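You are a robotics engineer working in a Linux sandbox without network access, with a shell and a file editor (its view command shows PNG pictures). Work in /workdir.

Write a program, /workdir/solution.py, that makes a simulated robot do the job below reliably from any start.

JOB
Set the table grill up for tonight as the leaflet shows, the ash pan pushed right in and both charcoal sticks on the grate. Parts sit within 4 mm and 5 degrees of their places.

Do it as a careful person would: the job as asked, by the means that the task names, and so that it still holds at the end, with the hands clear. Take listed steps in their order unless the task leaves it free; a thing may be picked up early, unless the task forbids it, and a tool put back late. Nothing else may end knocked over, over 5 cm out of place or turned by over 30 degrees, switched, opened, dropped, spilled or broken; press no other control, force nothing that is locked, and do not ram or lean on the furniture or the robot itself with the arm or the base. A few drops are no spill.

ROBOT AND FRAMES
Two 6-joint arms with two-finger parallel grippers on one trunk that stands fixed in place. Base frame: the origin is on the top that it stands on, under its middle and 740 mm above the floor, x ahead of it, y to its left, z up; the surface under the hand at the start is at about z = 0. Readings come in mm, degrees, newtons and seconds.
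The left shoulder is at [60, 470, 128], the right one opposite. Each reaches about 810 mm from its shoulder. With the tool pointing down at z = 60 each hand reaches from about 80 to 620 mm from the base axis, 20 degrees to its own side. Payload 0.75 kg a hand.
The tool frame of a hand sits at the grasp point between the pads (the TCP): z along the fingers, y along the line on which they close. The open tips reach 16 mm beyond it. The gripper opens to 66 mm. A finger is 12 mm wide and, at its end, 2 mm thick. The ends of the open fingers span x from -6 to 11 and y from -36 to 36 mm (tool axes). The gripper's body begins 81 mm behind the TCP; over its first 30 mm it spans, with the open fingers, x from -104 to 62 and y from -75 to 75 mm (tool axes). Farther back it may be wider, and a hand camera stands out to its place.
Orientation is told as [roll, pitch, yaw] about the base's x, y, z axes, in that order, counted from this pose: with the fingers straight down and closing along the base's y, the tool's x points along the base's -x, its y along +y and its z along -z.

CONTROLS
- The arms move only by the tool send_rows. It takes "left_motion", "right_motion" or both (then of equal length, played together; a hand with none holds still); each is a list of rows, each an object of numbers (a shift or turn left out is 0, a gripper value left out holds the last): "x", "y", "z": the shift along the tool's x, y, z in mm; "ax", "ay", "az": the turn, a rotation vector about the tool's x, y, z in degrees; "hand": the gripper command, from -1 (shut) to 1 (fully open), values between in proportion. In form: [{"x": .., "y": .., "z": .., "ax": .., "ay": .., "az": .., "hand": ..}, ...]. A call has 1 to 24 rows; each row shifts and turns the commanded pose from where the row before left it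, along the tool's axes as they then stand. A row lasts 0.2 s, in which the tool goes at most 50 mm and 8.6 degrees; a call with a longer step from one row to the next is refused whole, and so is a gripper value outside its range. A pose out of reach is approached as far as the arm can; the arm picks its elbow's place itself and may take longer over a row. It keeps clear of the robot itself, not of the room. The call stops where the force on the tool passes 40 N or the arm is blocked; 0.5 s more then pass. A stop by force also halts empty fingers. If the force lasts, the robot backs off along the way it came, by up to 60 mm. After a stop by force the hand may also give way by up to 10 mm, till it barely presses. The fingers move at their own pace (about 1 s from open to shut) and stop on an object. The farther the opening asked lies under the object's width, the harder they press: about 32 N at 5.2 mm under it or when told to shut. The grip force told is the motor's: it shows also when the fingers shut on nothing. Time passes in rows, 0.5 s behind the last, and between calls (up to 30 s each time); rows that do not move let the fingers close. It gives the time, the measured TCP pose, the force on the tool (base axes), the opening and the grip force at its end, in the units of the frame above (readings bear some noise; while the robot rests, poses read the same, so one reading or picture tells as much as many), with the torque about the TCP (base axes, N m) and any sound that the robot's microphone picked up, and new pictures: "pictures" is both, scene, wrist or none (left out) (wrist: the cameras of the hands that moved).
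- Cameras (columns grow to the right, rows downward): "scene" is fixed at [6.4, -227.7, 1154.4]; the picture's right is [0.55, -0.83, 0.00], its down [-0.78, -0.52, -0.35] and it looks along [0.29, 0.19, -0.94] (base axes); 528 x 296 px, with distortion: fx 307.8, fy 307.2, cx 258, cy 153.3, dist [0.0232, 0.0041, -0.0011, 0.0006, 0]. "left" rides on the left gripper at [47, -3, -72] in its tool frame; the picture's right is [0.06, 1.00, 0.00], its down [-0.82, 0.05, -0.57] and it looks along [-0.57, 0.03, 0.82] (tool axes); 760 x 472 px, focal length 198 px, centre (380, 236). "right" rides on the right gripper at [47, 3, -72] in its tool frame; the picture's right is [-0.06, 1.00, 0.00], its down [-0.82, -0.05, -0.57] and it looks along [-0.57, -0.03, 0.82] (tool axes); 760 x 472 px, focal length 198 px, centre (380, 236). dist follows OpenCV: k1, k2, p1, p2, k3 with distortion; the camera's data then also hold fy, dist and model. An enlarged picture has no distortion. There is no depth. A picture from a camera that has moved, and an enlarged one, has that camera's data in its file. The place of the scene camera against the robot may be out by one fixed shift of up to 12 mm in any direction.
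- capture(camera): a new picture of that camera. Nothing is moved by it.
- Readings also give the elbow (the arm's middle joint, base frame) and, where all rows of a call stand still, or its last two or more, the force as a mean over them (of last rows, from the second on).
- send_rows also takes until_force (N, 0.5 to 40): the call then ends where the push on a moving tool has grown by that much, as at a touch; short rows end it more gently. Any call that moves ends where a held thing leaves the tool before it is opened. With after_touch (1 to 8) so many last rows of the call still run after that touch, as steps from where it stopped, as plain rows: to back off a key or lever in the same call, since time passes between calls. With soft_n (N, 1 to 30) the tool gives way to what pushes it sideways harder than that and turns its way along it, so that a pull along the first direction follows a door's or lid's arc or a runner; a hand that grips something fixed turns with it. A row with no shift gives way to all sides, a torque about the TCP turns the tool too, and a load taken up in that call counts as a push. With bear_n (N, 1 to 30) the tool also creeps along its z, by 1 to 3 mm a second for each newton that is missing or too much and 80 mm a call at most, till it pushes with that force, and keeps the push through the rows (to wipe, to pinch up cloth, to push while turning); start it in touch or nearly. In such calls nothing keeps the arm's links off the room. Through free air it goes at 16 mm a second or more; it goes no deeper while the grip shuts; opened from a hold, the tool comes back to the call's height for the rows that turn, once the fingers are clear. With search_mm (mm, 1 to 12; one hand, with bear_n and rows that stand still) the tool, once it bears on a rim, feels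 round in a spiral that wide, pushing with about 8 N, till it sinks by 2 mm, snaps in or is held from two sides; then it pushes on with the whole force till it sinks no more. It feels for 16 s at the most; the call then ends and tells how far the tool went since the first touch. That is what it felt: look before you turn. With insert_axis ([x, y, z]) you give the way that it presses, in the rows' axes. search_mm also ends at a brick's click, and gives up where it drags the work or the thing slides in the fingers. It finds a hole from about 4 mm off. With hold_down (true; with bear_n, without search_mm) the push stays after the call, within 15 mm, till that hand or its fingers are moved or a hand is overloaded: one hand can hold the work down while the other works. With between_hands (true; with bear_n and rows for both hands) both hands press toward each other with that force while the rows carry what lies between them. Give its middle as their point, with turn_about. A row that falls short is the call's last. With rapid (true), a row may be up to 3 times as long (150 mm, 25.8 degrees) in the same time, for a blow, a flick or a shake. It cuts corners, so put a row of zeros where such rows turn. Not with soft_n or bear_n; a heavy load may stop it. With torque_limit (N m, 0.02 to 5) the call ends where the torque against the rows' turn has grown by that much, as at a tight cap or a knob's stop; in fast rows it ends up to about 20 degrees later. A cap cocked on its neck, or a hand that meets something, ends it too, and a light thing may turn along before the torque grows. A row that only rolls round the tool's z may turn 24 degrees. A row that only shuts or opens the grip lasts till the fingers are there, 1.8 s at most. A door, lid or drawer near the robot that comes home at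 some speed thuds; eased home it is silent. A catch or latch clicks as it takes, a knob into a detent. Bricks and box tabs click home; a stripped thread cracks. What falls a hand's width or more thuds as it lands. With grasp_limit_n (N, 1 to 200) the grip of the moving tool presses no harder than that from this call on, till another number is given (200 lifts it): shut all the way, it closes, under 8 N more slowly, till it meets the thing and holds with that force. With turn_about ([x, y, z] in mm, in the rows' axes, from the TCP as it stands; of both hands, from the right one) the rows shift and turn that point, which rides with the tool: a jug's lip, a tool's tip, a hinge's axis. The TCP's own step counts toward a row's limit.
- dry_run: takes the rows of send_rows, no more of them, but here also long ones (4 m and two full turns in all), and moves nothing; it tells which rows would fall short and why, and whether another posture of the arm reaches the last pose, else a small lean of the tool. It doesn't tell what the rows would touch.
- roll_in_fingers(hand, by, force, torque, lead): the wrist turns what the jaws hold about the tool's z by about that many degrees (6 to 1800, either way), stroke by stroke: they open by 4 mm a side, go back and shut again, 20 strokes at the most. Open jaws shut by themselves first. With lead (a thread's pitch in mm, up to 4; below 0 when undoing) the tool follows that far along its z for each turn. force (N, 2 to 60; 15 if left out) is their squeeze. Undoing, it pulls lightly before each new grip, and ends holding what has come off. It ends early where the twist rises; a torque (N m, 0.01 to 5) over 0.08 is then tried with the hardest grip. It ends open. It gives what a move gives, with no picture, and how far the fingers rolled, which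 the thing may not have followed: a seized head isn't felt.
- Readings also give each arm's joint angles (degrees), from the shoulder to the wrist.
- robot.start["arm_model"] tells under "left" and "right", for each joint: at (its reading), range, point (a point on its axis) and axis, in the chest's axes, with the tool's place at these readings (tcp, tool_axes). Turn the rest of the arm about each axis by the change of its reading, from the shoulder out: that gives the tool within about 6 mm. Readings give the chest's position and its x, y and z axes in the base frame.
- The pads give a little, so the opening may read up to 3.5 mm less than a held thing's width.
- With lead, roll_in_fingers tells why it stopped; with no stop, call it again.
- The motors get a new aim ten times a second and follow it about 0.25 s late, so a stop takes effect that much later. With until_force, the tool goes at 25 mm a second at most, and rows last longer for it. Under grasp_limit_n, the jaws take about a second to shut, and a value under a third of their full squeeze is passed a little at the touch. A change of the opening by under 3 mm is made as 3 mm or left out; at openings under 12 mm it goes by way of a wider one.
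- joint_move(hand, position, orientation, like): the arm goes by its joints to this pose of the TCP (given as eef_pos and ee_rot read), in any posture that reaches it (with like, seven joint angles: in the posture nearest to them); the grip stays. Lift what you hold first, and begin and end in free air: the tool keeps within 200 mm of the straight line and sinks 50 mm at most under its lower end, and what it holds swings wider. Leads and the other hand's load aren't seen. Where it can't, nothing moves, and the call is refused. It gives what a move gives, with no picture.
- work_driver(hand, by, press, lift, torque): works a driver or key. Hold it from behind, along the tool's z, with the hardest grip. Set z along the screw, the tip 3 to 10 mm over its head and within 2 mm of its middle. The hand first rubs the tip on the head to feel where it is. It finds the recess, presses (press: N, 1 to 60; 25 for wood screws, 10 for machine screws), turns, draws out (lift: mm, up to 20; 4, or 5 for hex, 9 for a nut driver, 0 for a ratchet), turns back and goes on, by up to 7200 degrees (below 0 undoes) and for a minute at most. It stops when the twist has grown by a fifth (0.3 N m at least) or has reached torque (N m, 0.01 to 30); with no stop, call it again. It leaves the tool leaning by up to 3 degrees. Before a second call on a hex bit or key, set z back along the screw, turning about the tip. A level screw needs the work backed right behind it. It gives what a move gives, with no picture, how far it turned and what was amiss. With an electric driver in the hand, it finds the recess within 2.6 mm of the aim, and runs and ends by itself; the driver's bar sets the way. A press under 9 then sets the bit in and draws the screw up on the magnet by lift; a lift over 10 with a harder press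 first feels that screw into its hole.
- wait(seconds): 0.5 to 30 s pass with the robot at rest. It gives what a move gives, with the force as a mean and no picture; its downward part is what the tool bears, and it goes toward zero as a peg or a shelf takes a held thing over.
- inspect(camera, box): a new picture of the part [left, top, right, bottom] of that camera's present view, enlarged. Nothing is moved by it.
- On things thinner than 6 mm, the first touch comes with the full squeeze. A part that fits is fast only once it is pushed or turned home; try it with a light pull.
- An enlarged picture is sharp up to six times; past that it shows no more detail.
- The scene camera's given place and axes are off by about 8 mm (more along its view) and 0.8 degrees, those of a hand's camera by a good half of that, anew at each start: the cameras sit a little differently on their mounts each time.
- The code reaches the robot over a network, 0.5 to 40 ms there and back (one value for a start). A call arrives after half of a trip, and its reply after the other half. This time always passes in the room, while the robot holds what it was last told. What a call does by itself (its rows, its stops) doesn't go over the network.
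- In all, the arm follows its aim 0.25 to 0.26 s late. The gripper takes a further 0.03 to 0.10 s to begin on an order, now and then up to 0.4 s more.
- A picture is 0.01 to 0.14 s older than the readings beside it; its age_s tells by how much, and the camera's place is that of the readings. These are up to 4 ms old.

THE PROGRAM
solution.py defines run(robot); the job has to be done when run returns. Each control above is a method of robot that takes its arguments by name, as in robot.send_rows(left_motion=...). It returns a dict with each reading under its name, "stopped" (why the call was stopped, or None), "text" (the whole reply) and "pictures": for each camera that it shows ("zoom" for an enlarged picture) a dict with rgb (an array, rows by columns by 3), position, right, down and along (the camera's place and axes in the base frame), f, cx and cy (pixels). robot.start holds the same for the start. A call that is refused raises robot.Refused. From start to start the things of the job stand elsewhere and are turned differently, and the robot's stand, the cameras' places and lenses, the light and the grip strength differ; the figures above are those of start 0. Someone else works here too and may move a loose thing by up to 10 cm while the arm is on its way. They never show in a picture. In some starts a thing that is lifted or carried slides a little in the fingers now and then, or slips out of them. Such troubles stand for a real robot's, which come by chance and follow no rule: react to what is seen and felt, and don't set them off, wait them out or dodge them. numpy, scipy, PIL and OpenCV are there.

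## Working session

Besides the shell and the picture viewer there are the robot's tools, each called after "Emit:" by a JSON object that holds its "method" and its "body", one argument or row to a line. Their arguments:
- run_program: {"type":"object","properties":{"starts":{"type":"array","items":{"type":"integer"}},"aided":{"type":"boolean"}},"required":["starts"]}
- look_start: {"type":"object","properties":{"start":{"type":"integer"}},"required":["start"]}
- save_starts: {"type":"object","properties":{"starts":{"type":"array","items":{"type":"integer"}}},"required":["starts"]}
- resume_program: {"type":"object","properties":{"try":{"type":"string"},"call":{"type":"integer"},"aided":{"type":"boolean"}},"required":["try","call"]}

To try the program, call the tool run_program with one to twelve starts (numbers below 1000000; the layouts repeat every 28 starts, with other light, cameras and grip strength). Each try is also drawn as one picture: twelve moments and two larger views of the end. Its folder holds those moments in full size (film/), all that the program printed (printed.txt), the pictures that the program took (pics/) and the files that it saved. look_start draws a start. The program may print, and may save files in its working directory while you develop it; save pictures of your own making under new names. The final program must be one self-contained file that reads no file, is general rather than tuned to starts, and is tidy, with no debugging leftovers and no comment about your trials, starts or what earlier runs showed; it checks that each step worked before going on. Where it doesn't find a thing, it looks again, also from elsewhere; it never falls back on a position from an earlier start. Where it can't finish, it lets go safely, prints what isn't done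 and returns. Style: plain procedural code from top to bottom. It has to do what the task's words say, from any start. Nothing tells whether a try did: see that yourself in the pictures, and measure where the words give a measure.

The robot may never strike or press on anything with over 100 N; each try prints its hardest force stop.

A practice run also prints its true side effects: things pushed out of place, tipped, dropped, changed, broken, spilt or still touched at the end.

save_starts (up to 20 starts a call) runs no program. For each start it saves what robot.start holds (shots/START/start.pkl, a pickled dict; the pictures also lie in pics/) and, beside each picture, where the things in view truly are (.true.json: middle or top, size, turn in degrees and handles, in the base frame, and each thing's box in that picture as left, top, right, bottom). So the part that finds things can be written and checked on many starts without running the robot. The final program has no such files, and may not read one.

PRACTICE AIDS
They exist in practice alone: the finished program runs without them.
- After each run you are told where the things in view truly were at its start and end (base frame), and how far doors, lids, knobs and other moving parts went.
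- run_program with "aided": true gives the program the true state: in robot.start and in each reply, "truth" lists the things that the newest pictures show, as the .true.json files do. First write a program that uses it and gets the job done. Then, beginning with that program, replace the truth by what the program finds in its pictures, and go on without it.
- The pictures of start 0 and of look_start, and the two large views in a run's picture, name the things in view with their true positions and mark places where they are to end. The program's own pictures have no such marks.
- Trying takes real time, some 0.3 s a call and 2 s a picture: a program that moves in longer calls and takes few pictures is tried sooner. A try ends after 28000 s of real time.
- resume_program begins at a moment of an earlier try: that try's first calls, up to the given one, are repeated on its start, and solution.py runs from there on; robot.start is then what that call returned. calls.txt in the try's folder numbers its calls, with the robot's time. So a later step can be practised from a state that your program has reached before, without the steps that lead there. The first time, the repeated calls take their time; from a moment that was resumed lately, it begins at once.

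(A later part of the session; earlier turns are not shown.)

```bash
mkdir -p /workdir/src; cd /workdir/src; cat > 00_head.py <<'E'
"""Sets the table grill up: ash pan, fire grate, charcoal, rails, wind guard, rack.

All lengths are in mm and all angles in degrees. A pose is a 4 x 4 matrix in the base frame.
Every part has a model whose edges are fitted to the hand cameras' pictures; the hands are
guided by those fits, since the motors' readings alone are too coarse for the parts' clearances.
"""
import itertools

import cv2
import numpy as np
from scipy.spatial import ConvexHull
from scipy.spatial.transform import Rotation

RNG = np.random.default_rng(0)


class Trouble(Exception):
    """A step did not work; the caller looks again and tries anew."""


# ---------------------------------------------------------------- poses

def pose(position=(0, 0, 0), rotation=None):
    T = np.eye(4)
    T[:3, 3] = position
    if rotation is not None:
        T[:3, :3] = rotation
    return T


def shift(x=0.0, y=0.0, z=0.0):
    return pose((x, y, z))


def turn(axis, angle):
    """A turn about the x (0), y (1) or z (2) axis."""
    c, s = np.cos(np.radians(angle)), np.sin(np.radians(angle))
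    i, j = (axis + 1) % 3, (axis + 2) % 3
    T = np.eye(4)
    T[i, i], T[i, j], T[j, i], T[j, j] = c, -s, s, c
    return T


def on_table(x, y, yaw):
    return shift(x, y) @ turn(2, yaw)


def inv(T):
    return pose(-T[:3, :3].T @ T[:3, 3], T[:3, :3].T)


def apply(T, points):
    return np.asarray(points, float) @ T[:3, :3].T + T[:3, 3]


def yaw_of(T):
    return np.degrees(np.arctan2(T[1, 0], T[0, 0]))


def tilt_of(T):
    return np.degrees(np.arccos(np.clip(T[2, 2], -1, 1)))


def flat(T):
    return on_table(T[0, 3], T[1, 3], yaw_of(T))


def wrap(angle):
    return (angle + 180) % 360 - 180


def unit(v):
    return v / np.maximum(np.linalg.norm(v, axis=-1, keepdims=True), 1e-9)


def nudge(T, step):
    """T shifted by step[:3] and turned about its own origin by step[3:] (base axes)."""
    return pose(T[:3, 3] + step[:3], Rotation.from_rotvec(step[3:], degrees=True).as_matrix() @ T[:3, :3])


def step_between(A, B):
    """The step that nudges A to B."""
    return np.r_[B[:3, 3] - A[:3, 3], Rotation.from_matrix(B[:3, :3] @ A[:3, :3].T).as_rotvec(degrees=True)]


def apart(A, B):
    """Distance and angle between two poses."""
    step = step_between(A, B)
    return np.linalg.norm(step[:3]), np.linalg.norm(step[3:])


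def spread(T, shifts, turns, about=None):
    """Covariance of a step of T, for given deviations along and about the axes of the pose `about`."""
    about = pose(T[:3, 3]) if about is None else about
    J = np.zeros((6, 6))
    J[:3, :3] = J[3:, 3:] = about[:3, :3]
    J[:3, 3:] = np.radians(np.cross(about[:3, :3].T, T[:3, 3] - about[:3, 3]).T)
    return J @ np.diag(np.r_[np.ones(3) * shifts, np.ones(3) * turns] ** 2) @ J.T


E
cat > 10_models.py <<'E'
# ---------------------------------------------------------------- models of the things

CLAY, DARK, RED, STEEL, WOOD, PAPER = range(6)


def solid(corners, stuff=DARK, rounded=False):
    """A convex solid. Of a rounded one, the edges between its facets show only as its outline."""
    corners = np.array(corners, float)
    planes = []
    for plane in ConvexHull(corners).equations:
        if all(np.abs(plane - other).max() > 1e-4 for other in planes):
            planes.append(plane)
    planes = np.array(planes)
    touching = np.abs(corners @ planes[:, :3].T + planes[:, 3]) < 1e-3
    edges = []
    for a, b in itertools.combinations(range(len(planes)), 2):
        ends = corners[touching[:, a] & touching[:, b]]
        if len(ends) == 2:
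            edges.append((ends[0], ends[1], planes[a, :3], planes[b, :3], rounded and planes[a, :3] @ planes[b, :3] > 0.6))
    return {"corners": corners, "planes": planes, "edges": edges, "stuff": stuff}


def corners_of(xs, ys, zs):
    return list(itertools.product(xs, ys, zs))


def box(xs, ys, zs, stuff=DARK):
    return solid(corners_of(xs, ys, zs), stuff)


def prism(outline, axis, ends, stuff=DARK, rounded=False):
    return solid([np.insert(np.array(p, float), axis, e) for p in outline for e in ends], stuff, rounded)


def rod(middle, radius, axis, ends, stuff=STEEL, facets=12):
    a = (np.arange(facets) + 0.5) * 2 * np.pi / facets
    return prism(np.c_[np.cos(a), np.sin(a)] * radius + middle, axis, ends, stuff, True)


def stack(solids):
    """The planes of several solids as one array: solid, face, equation."""
    planes = np.zeros((len(solids), max(len(s["planes"]) for s in solids), 4), np.float32)
    planes[:, :, 3] = -1e4
    for i, s in enumerate(solids):
        planes[i, :len(s["planes"])] = s["planes"]
    return planes


def heights(planes, points):
    """How far each point lies outside each face: face, solid, point."""
    faces = planes.transpose(1, 0, 2)
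    return faces[..., :3] @ points.T.astype(np.float32) + faces[..., 3:]


def hidden(planes, points, eye):
    """Which points have one of the solids between them and the eye."""
    near = heights(planes, points) + 0.05
    rate = heights(planes, eye[None]) + 0.05 - near
    with np.errstate(divide="ignore", invalid="ignore"):
        cut = -near / np.where(np.abs(rate) < 1e-6, 1e-6, rate)
    enter = np.where(rate <= -1e-6, cut, 0.002).max(0)
    leave = np.where(rate > -1e-6, cut, 1).min(0)
    return (np.minimum(leave, 1) > np.maximum(enter, 0.002)).any(0)


def edge_samples(solids, spacing):
    """Points on those edges of a union of solids that show as a line."""
    rows = []
    for s in solids:
        for a, b, n1, n2, soft in s["edges"]:
            length = np.linalg.norm(b - a)
            count = max(round(length / spacing), int(length > 1.5))
            rows += [np.r_[a + (b - a) * (k + 0.5) / count, (b - a) / length, n1, n2, soft, s["stuff"]] for k in range(count)]
    rows = np.array(rows)
    planes, stuff = stack(solids), np.array([s["stuff"] for s in solids])
    u, v = rows[:, 6:9], np.cross(rows[:, 3:6], rows[:, 6:9])
    around = []
    for a in np.radians(np.arange(8) * 45 + 22.5):
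        within = heights(planes, rows[:, :3] + 0.15 * (np.cos(a) * u + np.sin(a) * v)).max(0) < 0
        around.append(np.where(within, stuff[:, None], -1).max(0))
    around = np.array(around)
    filled = (around >= 0).sum(0)
    square = np.abs((rows[:, 6:9] * rows[:, 9:12]).sum(1)) < 0.1
    seam = (filled == 4) & square & (np.where(around < 0, 99, around).min(0) == around.max(0))
    rows = rows[(filled < 8) & ~seam]
    return rows[np.sort(np.unique(np.round(np.c_[rows[:, :3], np.abs(rows[:, 3:6])]), axis=0, return_index=True)[1])]


def face_samples(solids, count):
    """Points spread over the outer surface of a union of solids: place, normal, stuff."""
    faces = [(s["corners"][t], e[:3], s["stuff"]) for s in solids
             for hull in [ConvexHull(s["corners"])] for t, e in zip(hull.simplices, hull.equations)]
    area = np.array([np.linalg.norm(np.cross(t[1] - t[0], t[2] - t[0])) for t, _, _ in faces])
    rows = np.array([np.r_[RNG.dirichlet((1, 1, 1)) @ faces[i][0], faces[i][1], faces[i][2]]
                     for i in RNG.choice(len(faces), 3 * count, p=area / area.sum())])
    return rows[heights(stack(solids), rows[:, :3] + 0.2 * rows[:, 3:6]).max(0).min(0) > 0][:count]


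def shell(solids, spacing=14):
    """Solids with points along their edges, for telling how far two things are apart."""
    points = np.vstack([np.linspace(a, b, 2 + int(np.linalg.norm(b - a) / spacing)) for s in solids for a, b, *_ in s["edges"]])
    points = points[np.unique(np.round(points / 3), axis=0, return_index=True)[1]]
    middle = (points.min(0) + points.max(0)) / 2
    return {"planes": stack(solids), "points": points, "middle": middle, "radius": np.linalg.norm(points - middle, axis=1).max()}


def model(solids, rough, spacing):
    """A thing as the cameras see it (solids) and as it is in the way (rough)."""
    return dict(shell(rough), sight=stack(solids), edges=edge_samples(solids, spacing), faces=face_samples(solids, 700))


RIM, LEDGE, SLOT_FLOOR, NOTCH_FLOOR = 126, 59, 29, 118


def body_model():
    """The slot is in the -y wall, the pins stand on the +y wall."""
    rough = [box((-125, 125), (53, 75), (8, RIM), CLAY), box((-125, 125), (-75, -53), (LEDGE, RIM), CLAY),
             box((-125, 125), (-75, 53), (8, SLOT_FLOOR), CLAY)]
    fine = [box((-45, 45), (-75.3, -75), (71.5, 106), PAPER)]
    for s in (-1, 1):
        rough += [box((53 * s, 125 * s), (-75, 53), (SLOT_FLOOR, LEDGE), CLAY),
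                  box((103 * s, 125 * s), (-53, 53), (LEDGE, NOTCH_FLOOR), CLAY),
                  box((117.3 * s, 125 * s), (-53, 53), (NOTCH_FLOOR, RIM), CLAY),
                  rod((108 * s, 64), 3, 2, (RIM, RIM + 15), facets=8)]
        rough += [box((103 * s, 117.3 * s), ys, (NOTCH_FLOOR, RIM), CLAY) for ys in ((-53, -45), (-29, 29), (45, 53))]
        fine += [box((110.9 * s, 125 * s), ys, (23, 109)) for ys in ((-75.5, -75), (75, 75.5))]
        for zs in ((8, 23), (109, RIM - 0.3)):
            fine += [box((-125.5, 125.5), (75 * s, 75.5 * s), zs), box((125 * s, 125.5 * s), (-75, 75), zs)]
    return model(rough + fine, rough, 7)


def pan_model():
    """The knob is at -y; the front plate's back is at y = -45.5."""
    front = [box((-60, 60), (-48.5, -45.5), (0, 33.6), RED), box((-6.9, 6.9), (-75.5, -48.5), (5.3, 28.4))]

    def wall(low, high):
        return solid(corners_of(*low, [0]) + corners_of(*high, [22.3]), STEEL)
    tray = [box((-47, 47), (-42.6, 71.1), (0, 1), STEEL), wall(((-47.8, 47.8), (71.1, 71.9)), ((-50.3, 50.3), (73, 73.8))),
            wall(((-47.8, 47.8), (-43.4, -42.6)), ((-50.3, 50.3), (-45.5, -44.7)))]
    tray += [wall(((47 * s, 47.8 * s), (-42.6, 71.1)), ((49.5 * s, 50.3 * s), (-44.7, 73))) for s in (-1, 1)]
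    return model(front + tray, front + [box((-50, 50), (-45.5, 74), (0, 22.3))], 4)


def grate_model():
    """Bars along y, a tab in the middle, and ribs that make a bed for a stick at x = -56 and x = 56."""
    raised = [box((-3.9, 3.9), (-19.8, 19.8), (7.4, 39))] + [box((x - 3.9, x + 3.9), (-42, 42), (7.4, 15.6)) for x in (-80, -32, 32, 80)]
    bars = [box((x - 3.9, x + 3.9), (-42.4, 42.4), (0, 7.4)) for x in range(-96, 97, 16)]
    frame = [box((-99.9, 99.9), (42.4 * s, 50 * s), (0, 7.4)) for s in (-1, 1)]
    return model(raised + bars + frame, raised + [box((-100, 100), (-50, 50), (0, 8))], 7)


def stick_model():
    """A hexagonal stick along y."""
    a = np.radians(np.arange(6) * 60)
    stick = [prism(np.c_[18 * np.cos(a), 15.6 + 18 * np.sin(a)], 1, (-40, 40))]
    return model(stick, stick, 2.5)


def rail_model():
    rail = [box((-116, 116), (-7, 7), (0, 14), STEEL)]
    made = model(rail, rail, 4)
    ends = edge_samples(rail, 1.5)
    made["edges"] = np.vstack([made["edges"][np.abs(made["edges"][:, 3]) > 0.5], ends[np.abs(ends[:, 3]) < 0.5]])
    return made


def guard_model():
    """The long wall is at +y, the sleeves stand at y = 20.5."""
    walls = [box((-123.4, 123.4), (27.2, 30), (0, 60), RED)]
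    for s in (-1, 1):
        walls += [prism([(27.2, 0), (27.2, 60), (1.5, 60), (-29.3, 30.5), (-29.3, 0)], 0, (120.6 * s, 123.4 * s), RED),
                  rod((108 * s, 20.6), 6.6, 2, (0, 30))]
    return model(walls, walls, 4)


def rack_model():
    """The origin is under the middle of the grid; the handle is at -y."""
    handle = [box((-8, 8), (-125.3, -77), (8.5, 24.3), WOOD), box((-5, 5), (-77, -57.5), (14.3, 17.2), STEEL)]
    grid = [rod((x, 17), 1.5, 1, (-57, 57), facets=8) for x in range(-96, 97, 12)]
    feet = []
    for s in (-1, 1):
        grid += [box((-97.5, 97.5), (53.7 * s, 57.5 * s), (13, 16.2), STEEL), box((-97, 97), (23.5 * s, 28.6 * s), (13, 16.2), STEEL)]
        feet += [box((90 * s, 98 * s), (20 * t, 28 * t), (0, 13)) for t in (-1, 1)]
    return model(handle + grid, handle + feet + [box((-97.5, 97.5), (-57.5, 57.5), (15.5, 18.5))], 7)


def finger_solids(side, grown=0.0):
    """One finger in the tool frame, as it stands with the jaws shut."""
    def section(xs, ys, z):
        return corners_of((xs[0] - grown, xs[1] + grown), (side * (ys[0] - 0.3 * grown), side * (ys[1] + grown)), [z])
    return [solid(section((-3, 7), (0, 2.2), 16 + grown) + section((-25, 20), (6, 23), -46)),
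            solid(section((-22, 19), (6, 21), -37) + section((-25, 28), (6.5, 23), -44)
                  + section((-25, 28), (6.5, 23), -54) + section((-19, 21), (6.5, 23), -62)),
            solid(section((-19, 21), (6.5, 23), -62) + section((-19, 21), (6.5, 23), -81))]


MODELS = {"body": body_model(), "pan": pan_model(), "grate": grate_model(), "stick": stick_model(),
          "rail": rail_model(), "guard": guard_model(), "rack": rack_model()}
FINGERS = {side: dict(shell(finger_solids(side), 10), sight=stack(finger_solids(side, 1.2))) for side in (-1, 1)}
PALM = shell([box((-30, 26), (-75, 75), (-104, -81)), box((26, 62), (-12, 12), (-90, -68)),
              box((-32, 28), (-28, 28), (-225, -104)), box((-108, -32), (-23, 23), (-135, -94))], 22)


E
cat > 20_arm.py <<'E'
# ---------------------------------------------------------------- the arms' geometry

HANDS = ("left", "right")
SIDE = {"left": 1, "right": -1}
OTHER = {"left": "right", "right": "left"}
DOWN = pose(rotation=np.diag([-1.0, 1.0, -1.0]))
LOWEST = np.array([-175, -104, 2, -175, -105, -175])
HIGHEST = np.array([175, 70, 178, 175, 126, 175])
UPPER_ARM, ELBOW_OFFSET, FOREARM, HAND_LENGTH = 300.0, 59.55, 300.0, 199.8


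def shoulder(hand):
    return np.array([60.0, 470.0 * SIDE[hand], 128.0])


def joint_frames(hand, q):
    """The frames behind the six joints, and the tool's."""
    s = -SIDE[hand]
    links = [pose(shoulder(hand)) @ turn(2, s * q[0]), turn(1, q[1]), shift(ELBOW_OFFSET, 0, UPPER_ARM) @ turn(1, q[2]),
             shift(z=FOREARM) @ turn(2, s * q[3]), turn(1, q[4]), turn(2, s * q[5]), shift(z=HAND_LENGTH)]
    return list(itertools.accumulate(links, np.matmul))


def tool_at(hand, q):
    return joint_frames(hand, q)[-1]


def postures(hand, T):
    """The joint angles (none, one or two sets) that put the tool at T."""
    s = -SIDE[hand]
    wrist = T[:3, 3] - HAND_LENGTH * T[:3, 2] - shoulder(hand)
    upper, offset = np.hypot(UPPER_ARM, ELBOW_OFFSET), np.arctan2(ELBOW_OFFSET, UPPER_ARM)
    cosine = (wrist @ wrist - upper ** 2 - FOREARM ** 2) / (2 * upper * FOREARM)
    if abs(cosine) > 0.999:
        return []
    bend = np.arccos(cosine)
    waist = np.degrees(np.arctan2(wrist[1], wrist[0]))
    lift = np.degrees(np.arctan2(np.hypot(wrist[0], wrist[1]), wrist[2]) - offset
                      - np.arctan2(FOREARM * np.sin(bend), upper + FOREARM * cosine))
    elbow = np.degrees(bend + offset)
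    M = (turn(2, waist) @ turn(1, lift + elbow))[:3, :3].T @ T[:3, :3]
    found = []
    for k in (1, -1):
        q = np.r_[s * waist, lift, elbow, np.degrees([s * np.arctan2(k * M[1, 2], k * M[0, 2]), k * np.arccos(np.clip(M[2, 2], -1, 1)),
                                                      s * np.arctan2(k * M[2, 1], -k * M[2, 0])])]
        if (q >= LOWEST).all() and (q <= HIGHEST).all():
            found.append(q)
    return found


def posture_near(hand, T, like):
    return min(postures(hand, T), key=lambda q: np.abs(q - like).max(), default=None)


def camera_mount(hand):
    """The nominal pose of a hand's camera in its tool frame."""
    s = SIDE[hand]
    right, down = unit(np.array([0.0597 * s, 0.9982, 0])), np.array([-0.817, 0.0487 * s, -0.5745])
    along = unit(np.cross(right, down))
    return pose((47.5, -2.85 * s, -71.6), np.c_[right, np.cross(along, right), along])


E
cat > 30_vision.py <<'E'
# ---------------------------------------------------------------- fitting models to pictures

def new_view(picture, camera, screens=()):
    """A picture with its camera's pose and the (planes, pose) pairs that hide things from it."""
    return {"image": cv2.GaussianBlur(picture["rgb"].astype(np.float32), (0, 0), 0.8), "f": picture["f"],
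            "centre": np.array([picture["cx"], picture["cy"]]) - 0.5, "camera": camera, "screens": list(screens)}


def project(view, points):
    """Pixels of points that are given in the camera's frame."""
    return points[..., :2] / np.maximum(points[..., 2:], 1.0) * view["f"] + view["centre"]


def sample(image, pixels):
    pixels = pixels.astype(np.float32)
    return cv2.remap(image, pixels[..., 0], pixels[..., 1], cv2.INTER_LINEAR, borderMode=cv2.BORDER_REPLICATE)


def in_frame(view, points, border=3):
    size = np.array(view["image"].shape[1::-1])
    pixels = project(view, points)
    return (points[..., 2] > 10) & (pixels > border).all(-1) & (pixels < size - 1 - border).all(-1)


def in_sight(view, thing, T, points, candidates):
    """Which of the candidate points of a thing at T are in the picture, with nothing before them."""
    seen = candidates & in_frame(view, apply(inv(view["camera"]) @ T, points))
    for planes, place in [(thing["sight"], T)] + view["screens"]:
        if seen.any():
            seen[seen] = ~hidden(planes, apply(inv(place) @ T, points[seen]), apply(inv(place), view["camera"][:3, 3]))
    return seen


def facing_edges(view, thing, T):
    edges = thing["edges"]
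    to_eye = apply(inv(T), view["camera"][:3, 3]) - edges[:, :3]
    first, second = (to_eye * edges[:, 6:9]).sum(1) > 0, (to_eye * edges[:, 9:12]).sum(1) > 0
    return np.where(edges[:, 12] > 0, first != second, first | second)


def visible_edges(view, thing, T):
    return thing["edges"][in_sight(view, thing, T, thing["edges"][:, :3], facing_edges(view, thing, T))]


def edge_lines(view, T, edges):
    """Pixel and normal of each edge sample, and how a step of T moves it along that normal."""
    camera = view["camera"]
    points = apply(inv(camera) @ T, edges[:, :3])
    pixels = project(view, points)
    tangent = unit(project(view, apply(inv(camera) @ T, edges[:, :3] + 0.1 * edges[:, 3:6])) - pixels)
    normal = np.c_[-tangent[:, 1], tangent[:, 0]]
    slope = np.c_[normal, -(normal * points[:, :2]).sum(1) / points[:, 2]] * view["f"] / points[:, 2:] @ camera[:3, :3].T
    return pixels, normal, np.c_[slope, np.radians(np.cross(edges[:, :3] @ T[:3, :3].T, slope))]


def nearest_edges(view, pixels, normal, reach):
    """Offset along each normal to the likeliest line in the picture, and that line's weight."""
    steps = np.arange(-np.ceil(reach) - 1, np.ceil(reach) + 1.1, 0.5)
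    across = pixels[:, None] + steps[:, None] * normal[:, None]
    along = np.c_[-normal[:, 1], normal[:, 0]][:, None]
    profile = sum(sample(view["image"], across + k * along) for k in (-1.5, 0, 1.5)) / 3
    change = np.linalg.norm(profile[:, 2:] - profile[:, :-2], axis=2)
    before, here, after, steps = change[:, :-2], change[:, 1:-1], change[:, 2:], steps[2:-2]
    merit = ((here >= before) & (here > after) & (here > 3.5)) * np.sqrt(np.minimum(here, 40)) * np.exp(-0.5 * (steps / (0.6 * reach)) ** 2)
    best = np.arange(len(pixels)), merit.argmax(1)
    a, b, c = before[best], here[best], after[best]
    offset = steps[best[1]] + 0.5 * np.clip(0.5 * (a - c) / np.minimum(a - 2 * b + c, -1e-6), -0.5, 0.5)
    return offset, np.where(merit[best] > 0, np.minimum(b / 14, 1), 0)


def refine(thing, views, T, prior, covariance, reaches=(5, 4, 3, 2, 2)):
    """Pulls the model's edges onto the pictures' lines. Gives the pose, its covariance, the share
    of the visible edge samples that found a line, and their number."""
    stiffness = np.linalg.inv(covariance)
    for n, reach in enumerate(reaches):
        if n % 2 == 0:
            shown = [(view, edges) for view in views for edges in [visible_edges(view, thing, T)] if len(edges)]
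        if not shown:
            return {"pose": T, "covariance": covariance, "match": 0.0, "count": 0}
        found = []
        for view, edges in shown:
            pixels, normal, slope = edge_lines(view, T, edges)
            found.append(np.c_[slope, np.transpose(nearest_edges(view, pixels, normal, reach))])
        found = np.vstack(found)
        slope, offset, weight = found[:, :6], found[:, 6], found[:, 7]
        step = np.zeros(6)
        for k in range(6):
            robust = 0.5 * weight / (1 + ((offset - slope @ step) / max(0.7, 0.6 * reach * 0.7 ** k)) ** 2) ** 2
            information = slope.T @ (slope * robust[:, None]) + stiffness
            step = np.linalg.solve(information, slope.T @ (robust * offset) + stiffness @ step_between(T, prior))
        T = nudge(T, step)
    match = np.mean(np.minimum(2 * weight, 1) * np.exp(-0.5 * (offset - slope @ step) ** 2))
    return {"pose": T, "covariance": np.linalg.inv(information), "match": match, "count": len(offset)}


def line_distances(view):
    """For eight directions, each pixel's distance from the nearest line that runs that way."""
    if "distances" not in view:
        dx, dy = cv2.Sobel(view["image"], -1, 1, 0) / 8, cv2.Sobel(view["image"], -1, 0, 1) / 8
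        xx, xy, yy = (cv2.GaussianBlur((a * b).sum(2), (0, 0), 0.7) for a, b in ((dx, dx), (dx, dy), (dy, dy)))
        angle, strength = 0.5 * np.arctan2(2 * xy, xx - yy), np.sqrt(np.hypot(2 * xy, xx - yy))
        lines = cv2.Canny((40 * strength * np.cos(angle)).astype(np.int16), (40 * strength * np.sin(angle)).astype(np.int16),
                          40 * 4, 40 * 7, L2gradient=True) > 0
        view["distances"] = np.array([cv2.distanceTransform(
            (~(lines & (np.cos(2 * angle - k * np.pi / 4) > 0.75))).astype(np.uint8), cv2.DIST_L2, 3) for k in range(8)])
    return view["distances"]


def overlap(view, rotations, positions, edges, blur):
    """For many poses at once, how well each edge sample lies on a line of its own direction."""
    to_camera = inv(view["camera"])
    rotations = (to_camera[:3, :3] @ rotations).transpose(0, 2, 1).astype(np.float32)
    points = edges[:, :3].astype(np.float32) @ rotations + apply(to_camera, positions)[:, None].astype(np.float32)
    ways = edges[:, 3:6].astype(np.float32) @ rotations
    tangent = ways[..., :2] * points[..., 2:] - points[..., :2] * ways[..., 2:]
    way = np.round(np.arctan2(tangent[..., 0], -tangent[..., 1]) * 8 / np.pi).astype(int) % 8
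    inside = in_frame(view, points)
    pixels = np.round(project(view, points) * inside[..., None]).astype(int)
    return np.where(inside, np.exp(-0.5 * (line_distances(view)[way, pixels[..., 1], pixels[..., 0]] / blur) ** 2), 0.3)


def locate(thing, views, prior, covariance):
    """Finds a thing whose pose is only roughly known: tries many poses, then refines the best ones."""
    fits = [refine(thing, views, prior, prior, covariance)]
    shown = [(view, edges[RNG.permutation(len(edges))[:160 // len(views)]])
             for view in views for edges in [visible_edges(view, thing, prior)] if len(edges) > 5]
    if not shown:
        return fits[0]
    root = np.linalg.cholesky(covariance)
    draws, scatter = RNG.normal(size=(1500, 6)) * 1.3, 0.4
    for blur in (7, 5, 3.5, 2.5):
        steps = draws @ root.T
        rotations = Rotation.from_rotvec(steps[:, 3:], degrees=True).as_matrix() @ prior[:3, :3]
        merit = np.hstack([overlap(view, rotations, prior[:3, 3] + steps[:, :3], edges, blur) for view, edges in shown]).mean(1)
        best = draws[np.argsort(0.002 * (draws ** 2).sum(1) - merit)[:50]]
        draws = np.vstack([best, np.repeat(best, 16, 0) + scatter * RNG.normal(size=(800, 6))])
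        scatter *= 0.6
    tried = []
    for draw in best:
        if len(tried) < 3 and all(np.linalg.norm(draw - other) > 0.8 for other in tried):
            tried.append(draw)
            fits.append(refine(thing, views, nudge(prior, root @ draw), prior, covariance))
    return max(fits, key=lambda fit: fit["match"] * min(1, fit["count"] / 30)
               - 0.002 * np.sum(np.linalg.solve(root, step_between(prior, fit["pose"])) ** 2))


def fingertip_model(width):
    """The outlines of the open fingers' ends, as their own camera sees them."""
    lines = (((8.13, 2.41, 15.43), (17.43, 22.89, -31.23), 0.04, 0.7, 24), ((6.76, -0.13, 16.08), (-2.95, -0.24, 15.64), 0.2, 0.8, 10),
             ((-1.93, -0.1, 14.93), (-25.69, 6.58, -49.48), 0.04, 0.9, 28))
    rows = []
    for side in (-1, 1):
        for a, b, first, last, count in lines:
            a, b = ((np.array(p) + (0, width / 2, 0)) * (1, side, 1) for p in (a, b))
            rows += [np.r_[a + t * (b - a), unit(b - a), 0, 0, -1, 0, 0, -1, 0, DARK] for t in np.linspace(first, last, count)]
    return {"edges": np.array(rows), "sight": stack([box((0, 1), (0, 1), (900, 901))])}


def fit_mount(hand, picture, width):
    """Where a hand's camera truly sits in the tool frame, from where it shows the fingertips."""
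    nominal = camera_mount(hand)
    fit = locate(fingertip_model(width), [new_view(picture, nominal)], np.eye(4), spread(np.eye(4), 4.5, 0.3, nominal))
    return inv(fit["pose"]) @ nominal, fit["match"]


def finger_screens(tool, width):
    return [(FINGERS[side]["sight"], tool @ shift(y=side * width / 2)) for side in (-1, 1)]


E
cat > ../build.sh <<'E'
#!/bin/sh
cd /workdir; cat src/[0-9]*.py > dev/sol.py
E
chmod +x ../build.sh; ../build.sh; cd ../dev; cat > dv.py <<'E'
from sol import *
import pickle,json,time,sys
np.set_printoptions(precision=2,suppress=True,linewidth=170)
def unpack(p):
    if p is None: return None
    p=dict(p); p['rgb']=cv2.imdecode(p['rgb'],1); return p
def read_pose(r,h): return pose(r[h+'_eef_pos'],Rotation.from_euler('xyz',r[h+'_ee_rot'],degrees=True).as_matrix())@DOWN
def draw(view,items,sc=1,im=None):
    if im is None: im=cv2.resize(np.clip(view['image'],0,255).astype('u1')[:,:,::-1],None,fx=sc,fy=sc,interpolation=cv2.INTER_CUBIC)
    for it in items:
        th,T=it[:2]; col=it[2] if len(it)>2 else (0,255,0)
        e=visible_edges(view,th,T)
        for u in (project(view,apply(inv(view['camera'])@T,e[:,:3]))+.5)*sc: cv2.rectangle(im,(int(u[0]),int(u[1])),(int(u[0])+(sc>1),int(u[1])+1),col,-1)
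    return im
def tile(ims,cols,out='/tmp/m.png',sc=1):
    ims=[cv2.resize(i,None,fx=sc,fy=sc,interpolation=cv2.INTER_AREA) for i in ims] if sc!=1 else ims
    h=max(i.shape[0] for i in ims);w=max(i.shape[1] for i in ims); M=np.zeros(((len(ims)+cols-1)//cols*h,cols*w,3),np.uint8)
    for k,i in enumerate(ims): M[k//cols*h:][:i.shape[0],k%cols*w:][:,:i.shape[1]]=i
    cv2.imwrite(out,M)
KIND={'table grill body':'body','ash pan':'pan','fire grate':'grate','charcoal stick':'stick','steel rail':'rail','wind guard':'guard','grill rack':'rack','leaflet':'leaflet'}
def true_pose(t):
    T=on_table(*t['centre'][:2],t['yaw'])
    return T@shift(y=34) if t['name']=='grill rack' else T
E
cat > cal1.py <<'E'
from dv import *
out={}
for run in sys.argv[1:]:
    t,D,G=pickle.load(open(f'../runs/{run}/cal.pkl','rb')); B=true_pose(t); M={}
    for h in HANDS:
        g=[g for g in G if g[0]==h][0]; M[h],m=fit_mount(h,unpack(g[3]),g[1]); print(h,step_between(camera_mount(h),M[h]),m)
    R=[]
    for h,k,r,pic,cmd in D:
        t0=time.time(); T=read_pose(r,h); v=new_view(unpack(pic),T@M[h],finger_screens(T,66))
        f=locate(MODELS['body'],[v],B,spread(B,5,2.5,T))
        true=B@inv(f['pose'])@T; q=np.delete(r[h+'_joint angles'],2)
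        print(h,k,'m %.2f n %d'%(f['match'],f['count']),step_between(T,true),q,'%.1fs'%(time.time()-t0))
        R.append((h,k,r,T,true,f,cmd))
    pickle.dump((B,R),open(f'cal_{run}.pkl','wb'))
E
time python3 cal1.py 008_start5 | head -60
```

```text
left [ 2.18 -2.53 -3.88  0.27 -0.07 -0.4 ] 0.9836276675393817
right [-2.53 -3.81  2.43  0.14  0.17  0.18] 0.9716453803581799
right 0 m 0.88 n 358 [  2.67 -12.7   -6.55  -3.52   5.     1.08] [ 82.6  25.8  64.4 -36.6  97.4 105.4] 0.2s
right 1 m 0.92 n 395 [  3.06 -12.54  -7.29  -3.47   4.97   1.23] [ 83.7  27.5  59.9 -37.9  99.9 102.2] 0.2s
right 0 m 0.89 n 833 [-0.16 -7.65 -0.27 -0.57  2.96  4.45] [ 58.9  10.6  55.6   1.6  99.9 -20.7] 0.2s
right 0 m 0.84 n 700 [ 2.49 -9.55 -4.82 -1.75  2.49  1.63] [ 63.4  -6.3 102.9  -8.8  51.3   3.6] 0.2s
right 0 m 0.90 n 542 [-1.4  -5.34  4.62  1.96  1.82  4.29] [ 42.    8.1  66.5  18.3  90.1 126.3] 0.2s
right 0 m 0.87 n 554 [-1.81 -9.15  0.62  0.46  2.62  5.07] [ 60.9  18.5  40.7   4.5 113.3 141.4] 0.2s
right 1 m 0.83 n 607 [-0.63 -8.19  1.13  0.    2.55  5.44] [ 60.   23.   29.8   4.2 117.6 140.2] 0.2s
right 0 m 0.84 n 686 [ 2.29 -3.02  5.04 -1.64  3.23  5.45] [ 54.7  30.3  24.7   9.7 118.5   4.2] 0.2s
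right 0 m 0.89 n 574 [-1.51 -6.16  2.71  1.43  2.42  4.15] [ 50.5   6.7  69.9  11.6  89.3 139.3] 0.2s
right 0 m 0.86 n 743 [-0.42 -7.26  0.75 -0.12  2.66  3.58] [ 59.1   3.4  78.8   8.4  81.6 -33. ] 0.2s
right 0 m 0.85 n 347 [-0.16 -7.54  2.35  0.75  3.09  3.42] [  57.9   15.8   68.2    6.7   92.9 -108.6] 0.2s
right 1 m 0.85 n 378 [ 0.35 -7.14  3.2   1.1   2.83  3.76] [  53.7   18.    62.9   10.1   94.5 -113.1] 0.2s
right 0 m 0.85 n 577 [ 1.91 -9.3   1.12 -0.65  3.28  5.08] [ 62.4  39.4  20.4   0.  118.9 -30.6] 0.2s
right 0 m 0.87 n 480 [ 2.39 -9.39  5.06  1.16  3.08  4.69] [ 51.5  40.7  30.3  16.1 110.6 -32.7] 0.2s
right 0 m 0.87 n 594 [ 1.99 -7.76 -0.35 -0.24  2.5   2.54] [ 58.1   3.7  91.5   8.   60.9 -51.1] 0.2s
right 0 m 0.87 n 718 [ 0.09 -7.25  2.01  0.37  2.68  3.53] [ 55.8   8.5  76.7  12.4  79.9 -29.1] 0.2s
right 1 m 0.86 n 694 [-0.05 -7.54  1.75  0.24  2.65  3.82] [ 58.2   9.3  71.6  12.   84.6 -28.7] 0.2s
right 0 m 0.86 n 593 [ 2.35 -8.59 -2.04 -0.81  2.23  1.97] [ 59.7  -0.6  98.6   4.1  52.  -43.9] 0.2s
right 0 m 0.83 n 469 [ 0.6  -6.81  3.71  1.33  3.37  4.09] [  52.5   25.9   49.3    7.5  106.4 -167.6] 0.2s
right 0 m 0.90 n 455 [  1.86 -10.39   7.33   2.65   2.52   5.17] [ 43.   40.9  24.2  26.9 123.2  96.1] 0.2s
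right 0 m 0.84 n 416 [-0.06 -8.75 -2.17 -0.68  2.68  2.78] [  65.9    1.7   85.9   -4.8   74.  -137.1] 0.2s
right 1 m 0.86 n 412 [-0.46 -8.67 -2.39 -0.77  2.75  3.05] [  66.6    1.7   82.8   -5.7   78.9 -134.3] 0.2s
right 0 m 0.87 n 552 [ 4.95 -4.09  9.28  3.12  0.84  2.41] [ 37.6   1.9  99.1  44.   70.6 -80.3] 0.2s
right 0 m 0.84 n 748 [-0.68 -7.6  -3.26 -1.65  2.76  3.38] [  70.    -5.1   80.8  -10.    84.2 -121.7] 0.2s
right 0 m 0.89 n 739 [-1.35 -6.57 -1.29 -0.73  2.73  3.44] [59.8 -1.3 82.   2.7 75.8 38.5] 0.2s
right 0 m 0.84 n 387 [ 0.24 -7.91  4.16  1.23  2.8   4.38] [  54.2   23.9   48.5   10.6  107.7 -109.9] 0.2s
right 1 m 0.86 n 405 [-0.37 -8.39  3.4   1.3   2.83  4.37] [  54.    21.3   51.2    9.5  107.3 -110.6] 0.2s
right 0 m 0.87 n 723 [ 0.58 -9.98 -3.99 -2.1   3.49  2.61] [ 71.8  13.4  72.9 -11.8  79.9  19.7] 0.2s
left 0 m 0.87 n 510 [ 0.81  0.67 -1.17  0.77 -0.96 -1.47] [ 52.   18.   66.7  18.5  82.8 103.9] 0.2s
left 1 m 0.87 n 643 [ 1.1  -0.09 -0.66  0.97 -0.93 -1.53] [ 48.9  19.5  62.7  21.2  86.4 102.7] 0.2s
left 0 m 0.85 n 523 [ 1.61  0.42 -1.46  0.86 -0.66 -1.46] [ 60.3  20.8  61.4  12.   88.  148.8] 0.2s
left 0 m 0.89 n 401 [ 1.11  0.75 -1.02  1.23 -0.94 -1.49] [66.3 17.5 65.9 -6.  79.5 57.2] 0.2s
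left 0 m 0.90 n 582 [ 1.45 -1.19 -0.49  1.45 -0.72 -1.26] [ 81.   30.9  29.8 -20.  106.7  30. ] 0.2s
left 0 m 0.85 n 589 [ 0.99 -0.15 -0.89  1.23 -0.83 -1.43] [ 62.5  26.8  45.8   0.5  94.  126.4] 0.2s
left 1 m 0.85 n 575 [ 0.14 -0.76 -1.45  1.49 -0.94 -1.3 ] [ 64.7  39.7  17.1  -3.6 108.9 129.1] 0.2s
left 0 m 0.92 n 410 [ 0.97 -0.63 -1.43  1.48 -1.01 -1.39] [ 75.1  27.5  45.3 -11.4  91.9  32.5] 0.2s
left 0 m 0.85 n 707 [ 1.22  0.75 -2.11  0.71 -0.8  -1.48] [ 58.7  20.6  63.3  16.   84.4 -59.1] 0.2s
left 0 m 0.85 n 355 [ 1.76  0.82 -1.28  0.93 -0.71 -1.65] [  55.3   21.4   62.7   15.7   84.4 -173. ] 0.2s
left 0 m 0.86 n 440 [ 1.65 -0.7  -0.39  1.72 -0.54 -1.4 ] [  68.1   23.1   52.2   -7.3   94.9 -144. ] 0.2s
left 1 m 0.83 n 477 [ 1.25 -0.61 -0.01  1.56 -0.52 -1.38] [  66.8   26.3   43.4   -6.1  100.9 -145.4] 0.2s
left 0 m 0.92 n 700 [ 0.27  0.33 -1.47  0.7  -0.82 -1.33] [ 54.8  19.   48.1  12.   96.3 -25.2] 0.2s
left 0 m 0.89 n 509 [ 1.4  -0.52 -0.75  1.68 -0.67 -1.44] [  72.6   23.1   52.4  -10.1   93.  -102.7] 0.2s
left 0 m 0.86 n 388 [ 1.65  0.47 -1.55  1.01 -0.71 -1.48] [  59.4   17.8   62.     7.1   85.4 -167.1] 0.2s
left 0 m 0.89 n 653 [ 1.21  0.68 -1.28  0.01 -0.71 -1.21] [ 42.4  38.3  37.2  38.8 103.  -67.6] 0.2s
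left 1 m 0.90 n 695 [ 1.31  0.42 -1.47  0.05 -0.69 -1.29] [ 43.   38.3  34.1  36.7 104.2 -62.7] 0.2s
left 0 m 0.85 n 516 [-0.05  1.19 -2.82  0.78 -1.45 -1.29] [ 53.4  -2.5 109.7  41.7  38.7 -55.5] 0.2s
left 0 m 0.88 n 548 [ 1.2  -0.58 -0.26  1.26 -0.75 -1.36] [ 58.7  33.3  27.3   4.2 107.4 154.3] 0.2s
left 0 m 0.89 n 623 [ 0.12  0.29 -2.42  1.52 -1.37 -1.31] [ 64.1 -14.  108.4 -10.4  49.   40. ] 0.2s
left 0 m 0.90 n 525 [-0.33  1.35 -1.93  0.85 -1.1  -1.34] [ 43.9  11.8  83.   20.9  57.9 -30. ] 0.2s
left 1 m 0.90 n 485 [-0.29  1.31 -2.09  1.01 -1.09 -1.34] [ 43.3   9.8  85.6  22.5  53.5 -30.2] 0.2s
left 0 m 0.90 n 559 [ 1.63  1.77 -2.3   0.98 -0.73 -1.37] [  68.3    6.5   71.2   -6.8   82.2 -140.3] 0.2s
left 0 m 0.90 n 513 [ 1.4  -0.11 -1.8   0.53 -1.28 -1.26] [  58.3    6.2   70.1 -163.8  -81.9   -2.9] 0.2s
left 0 m 0.89 n 589 [ 1.22  0.94 -2.02  0.29 -0.71 -1.52] [ 49.3  25.7  59.2  29.8  87.1 -88.7] 0.2s
left 0 m 0.89 n 692 [ 1.34  0.72 -1.51  0.52 -0.77 -1.35] [ 50.9  36.6  31.8  19.5  98.2 -51.7] 0.2s
left 1 m 0.91 n 719 [ 0.82  1.09 -1.81  0.58 -0.64 -1.35] [ 51.1  44.3  15.4  19.5 107.9 -49.7] 0.2s
left 0 m 0.89 n 701 [ 0.94 -1.27 -0.34  1.59 -0.58 -1.28] [ 82.5  33.5  25.2 -21.7 112.2 -38.3] 0.2s
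real	0m11.021s
user	0m10.588s
sys	0m0.600s
```

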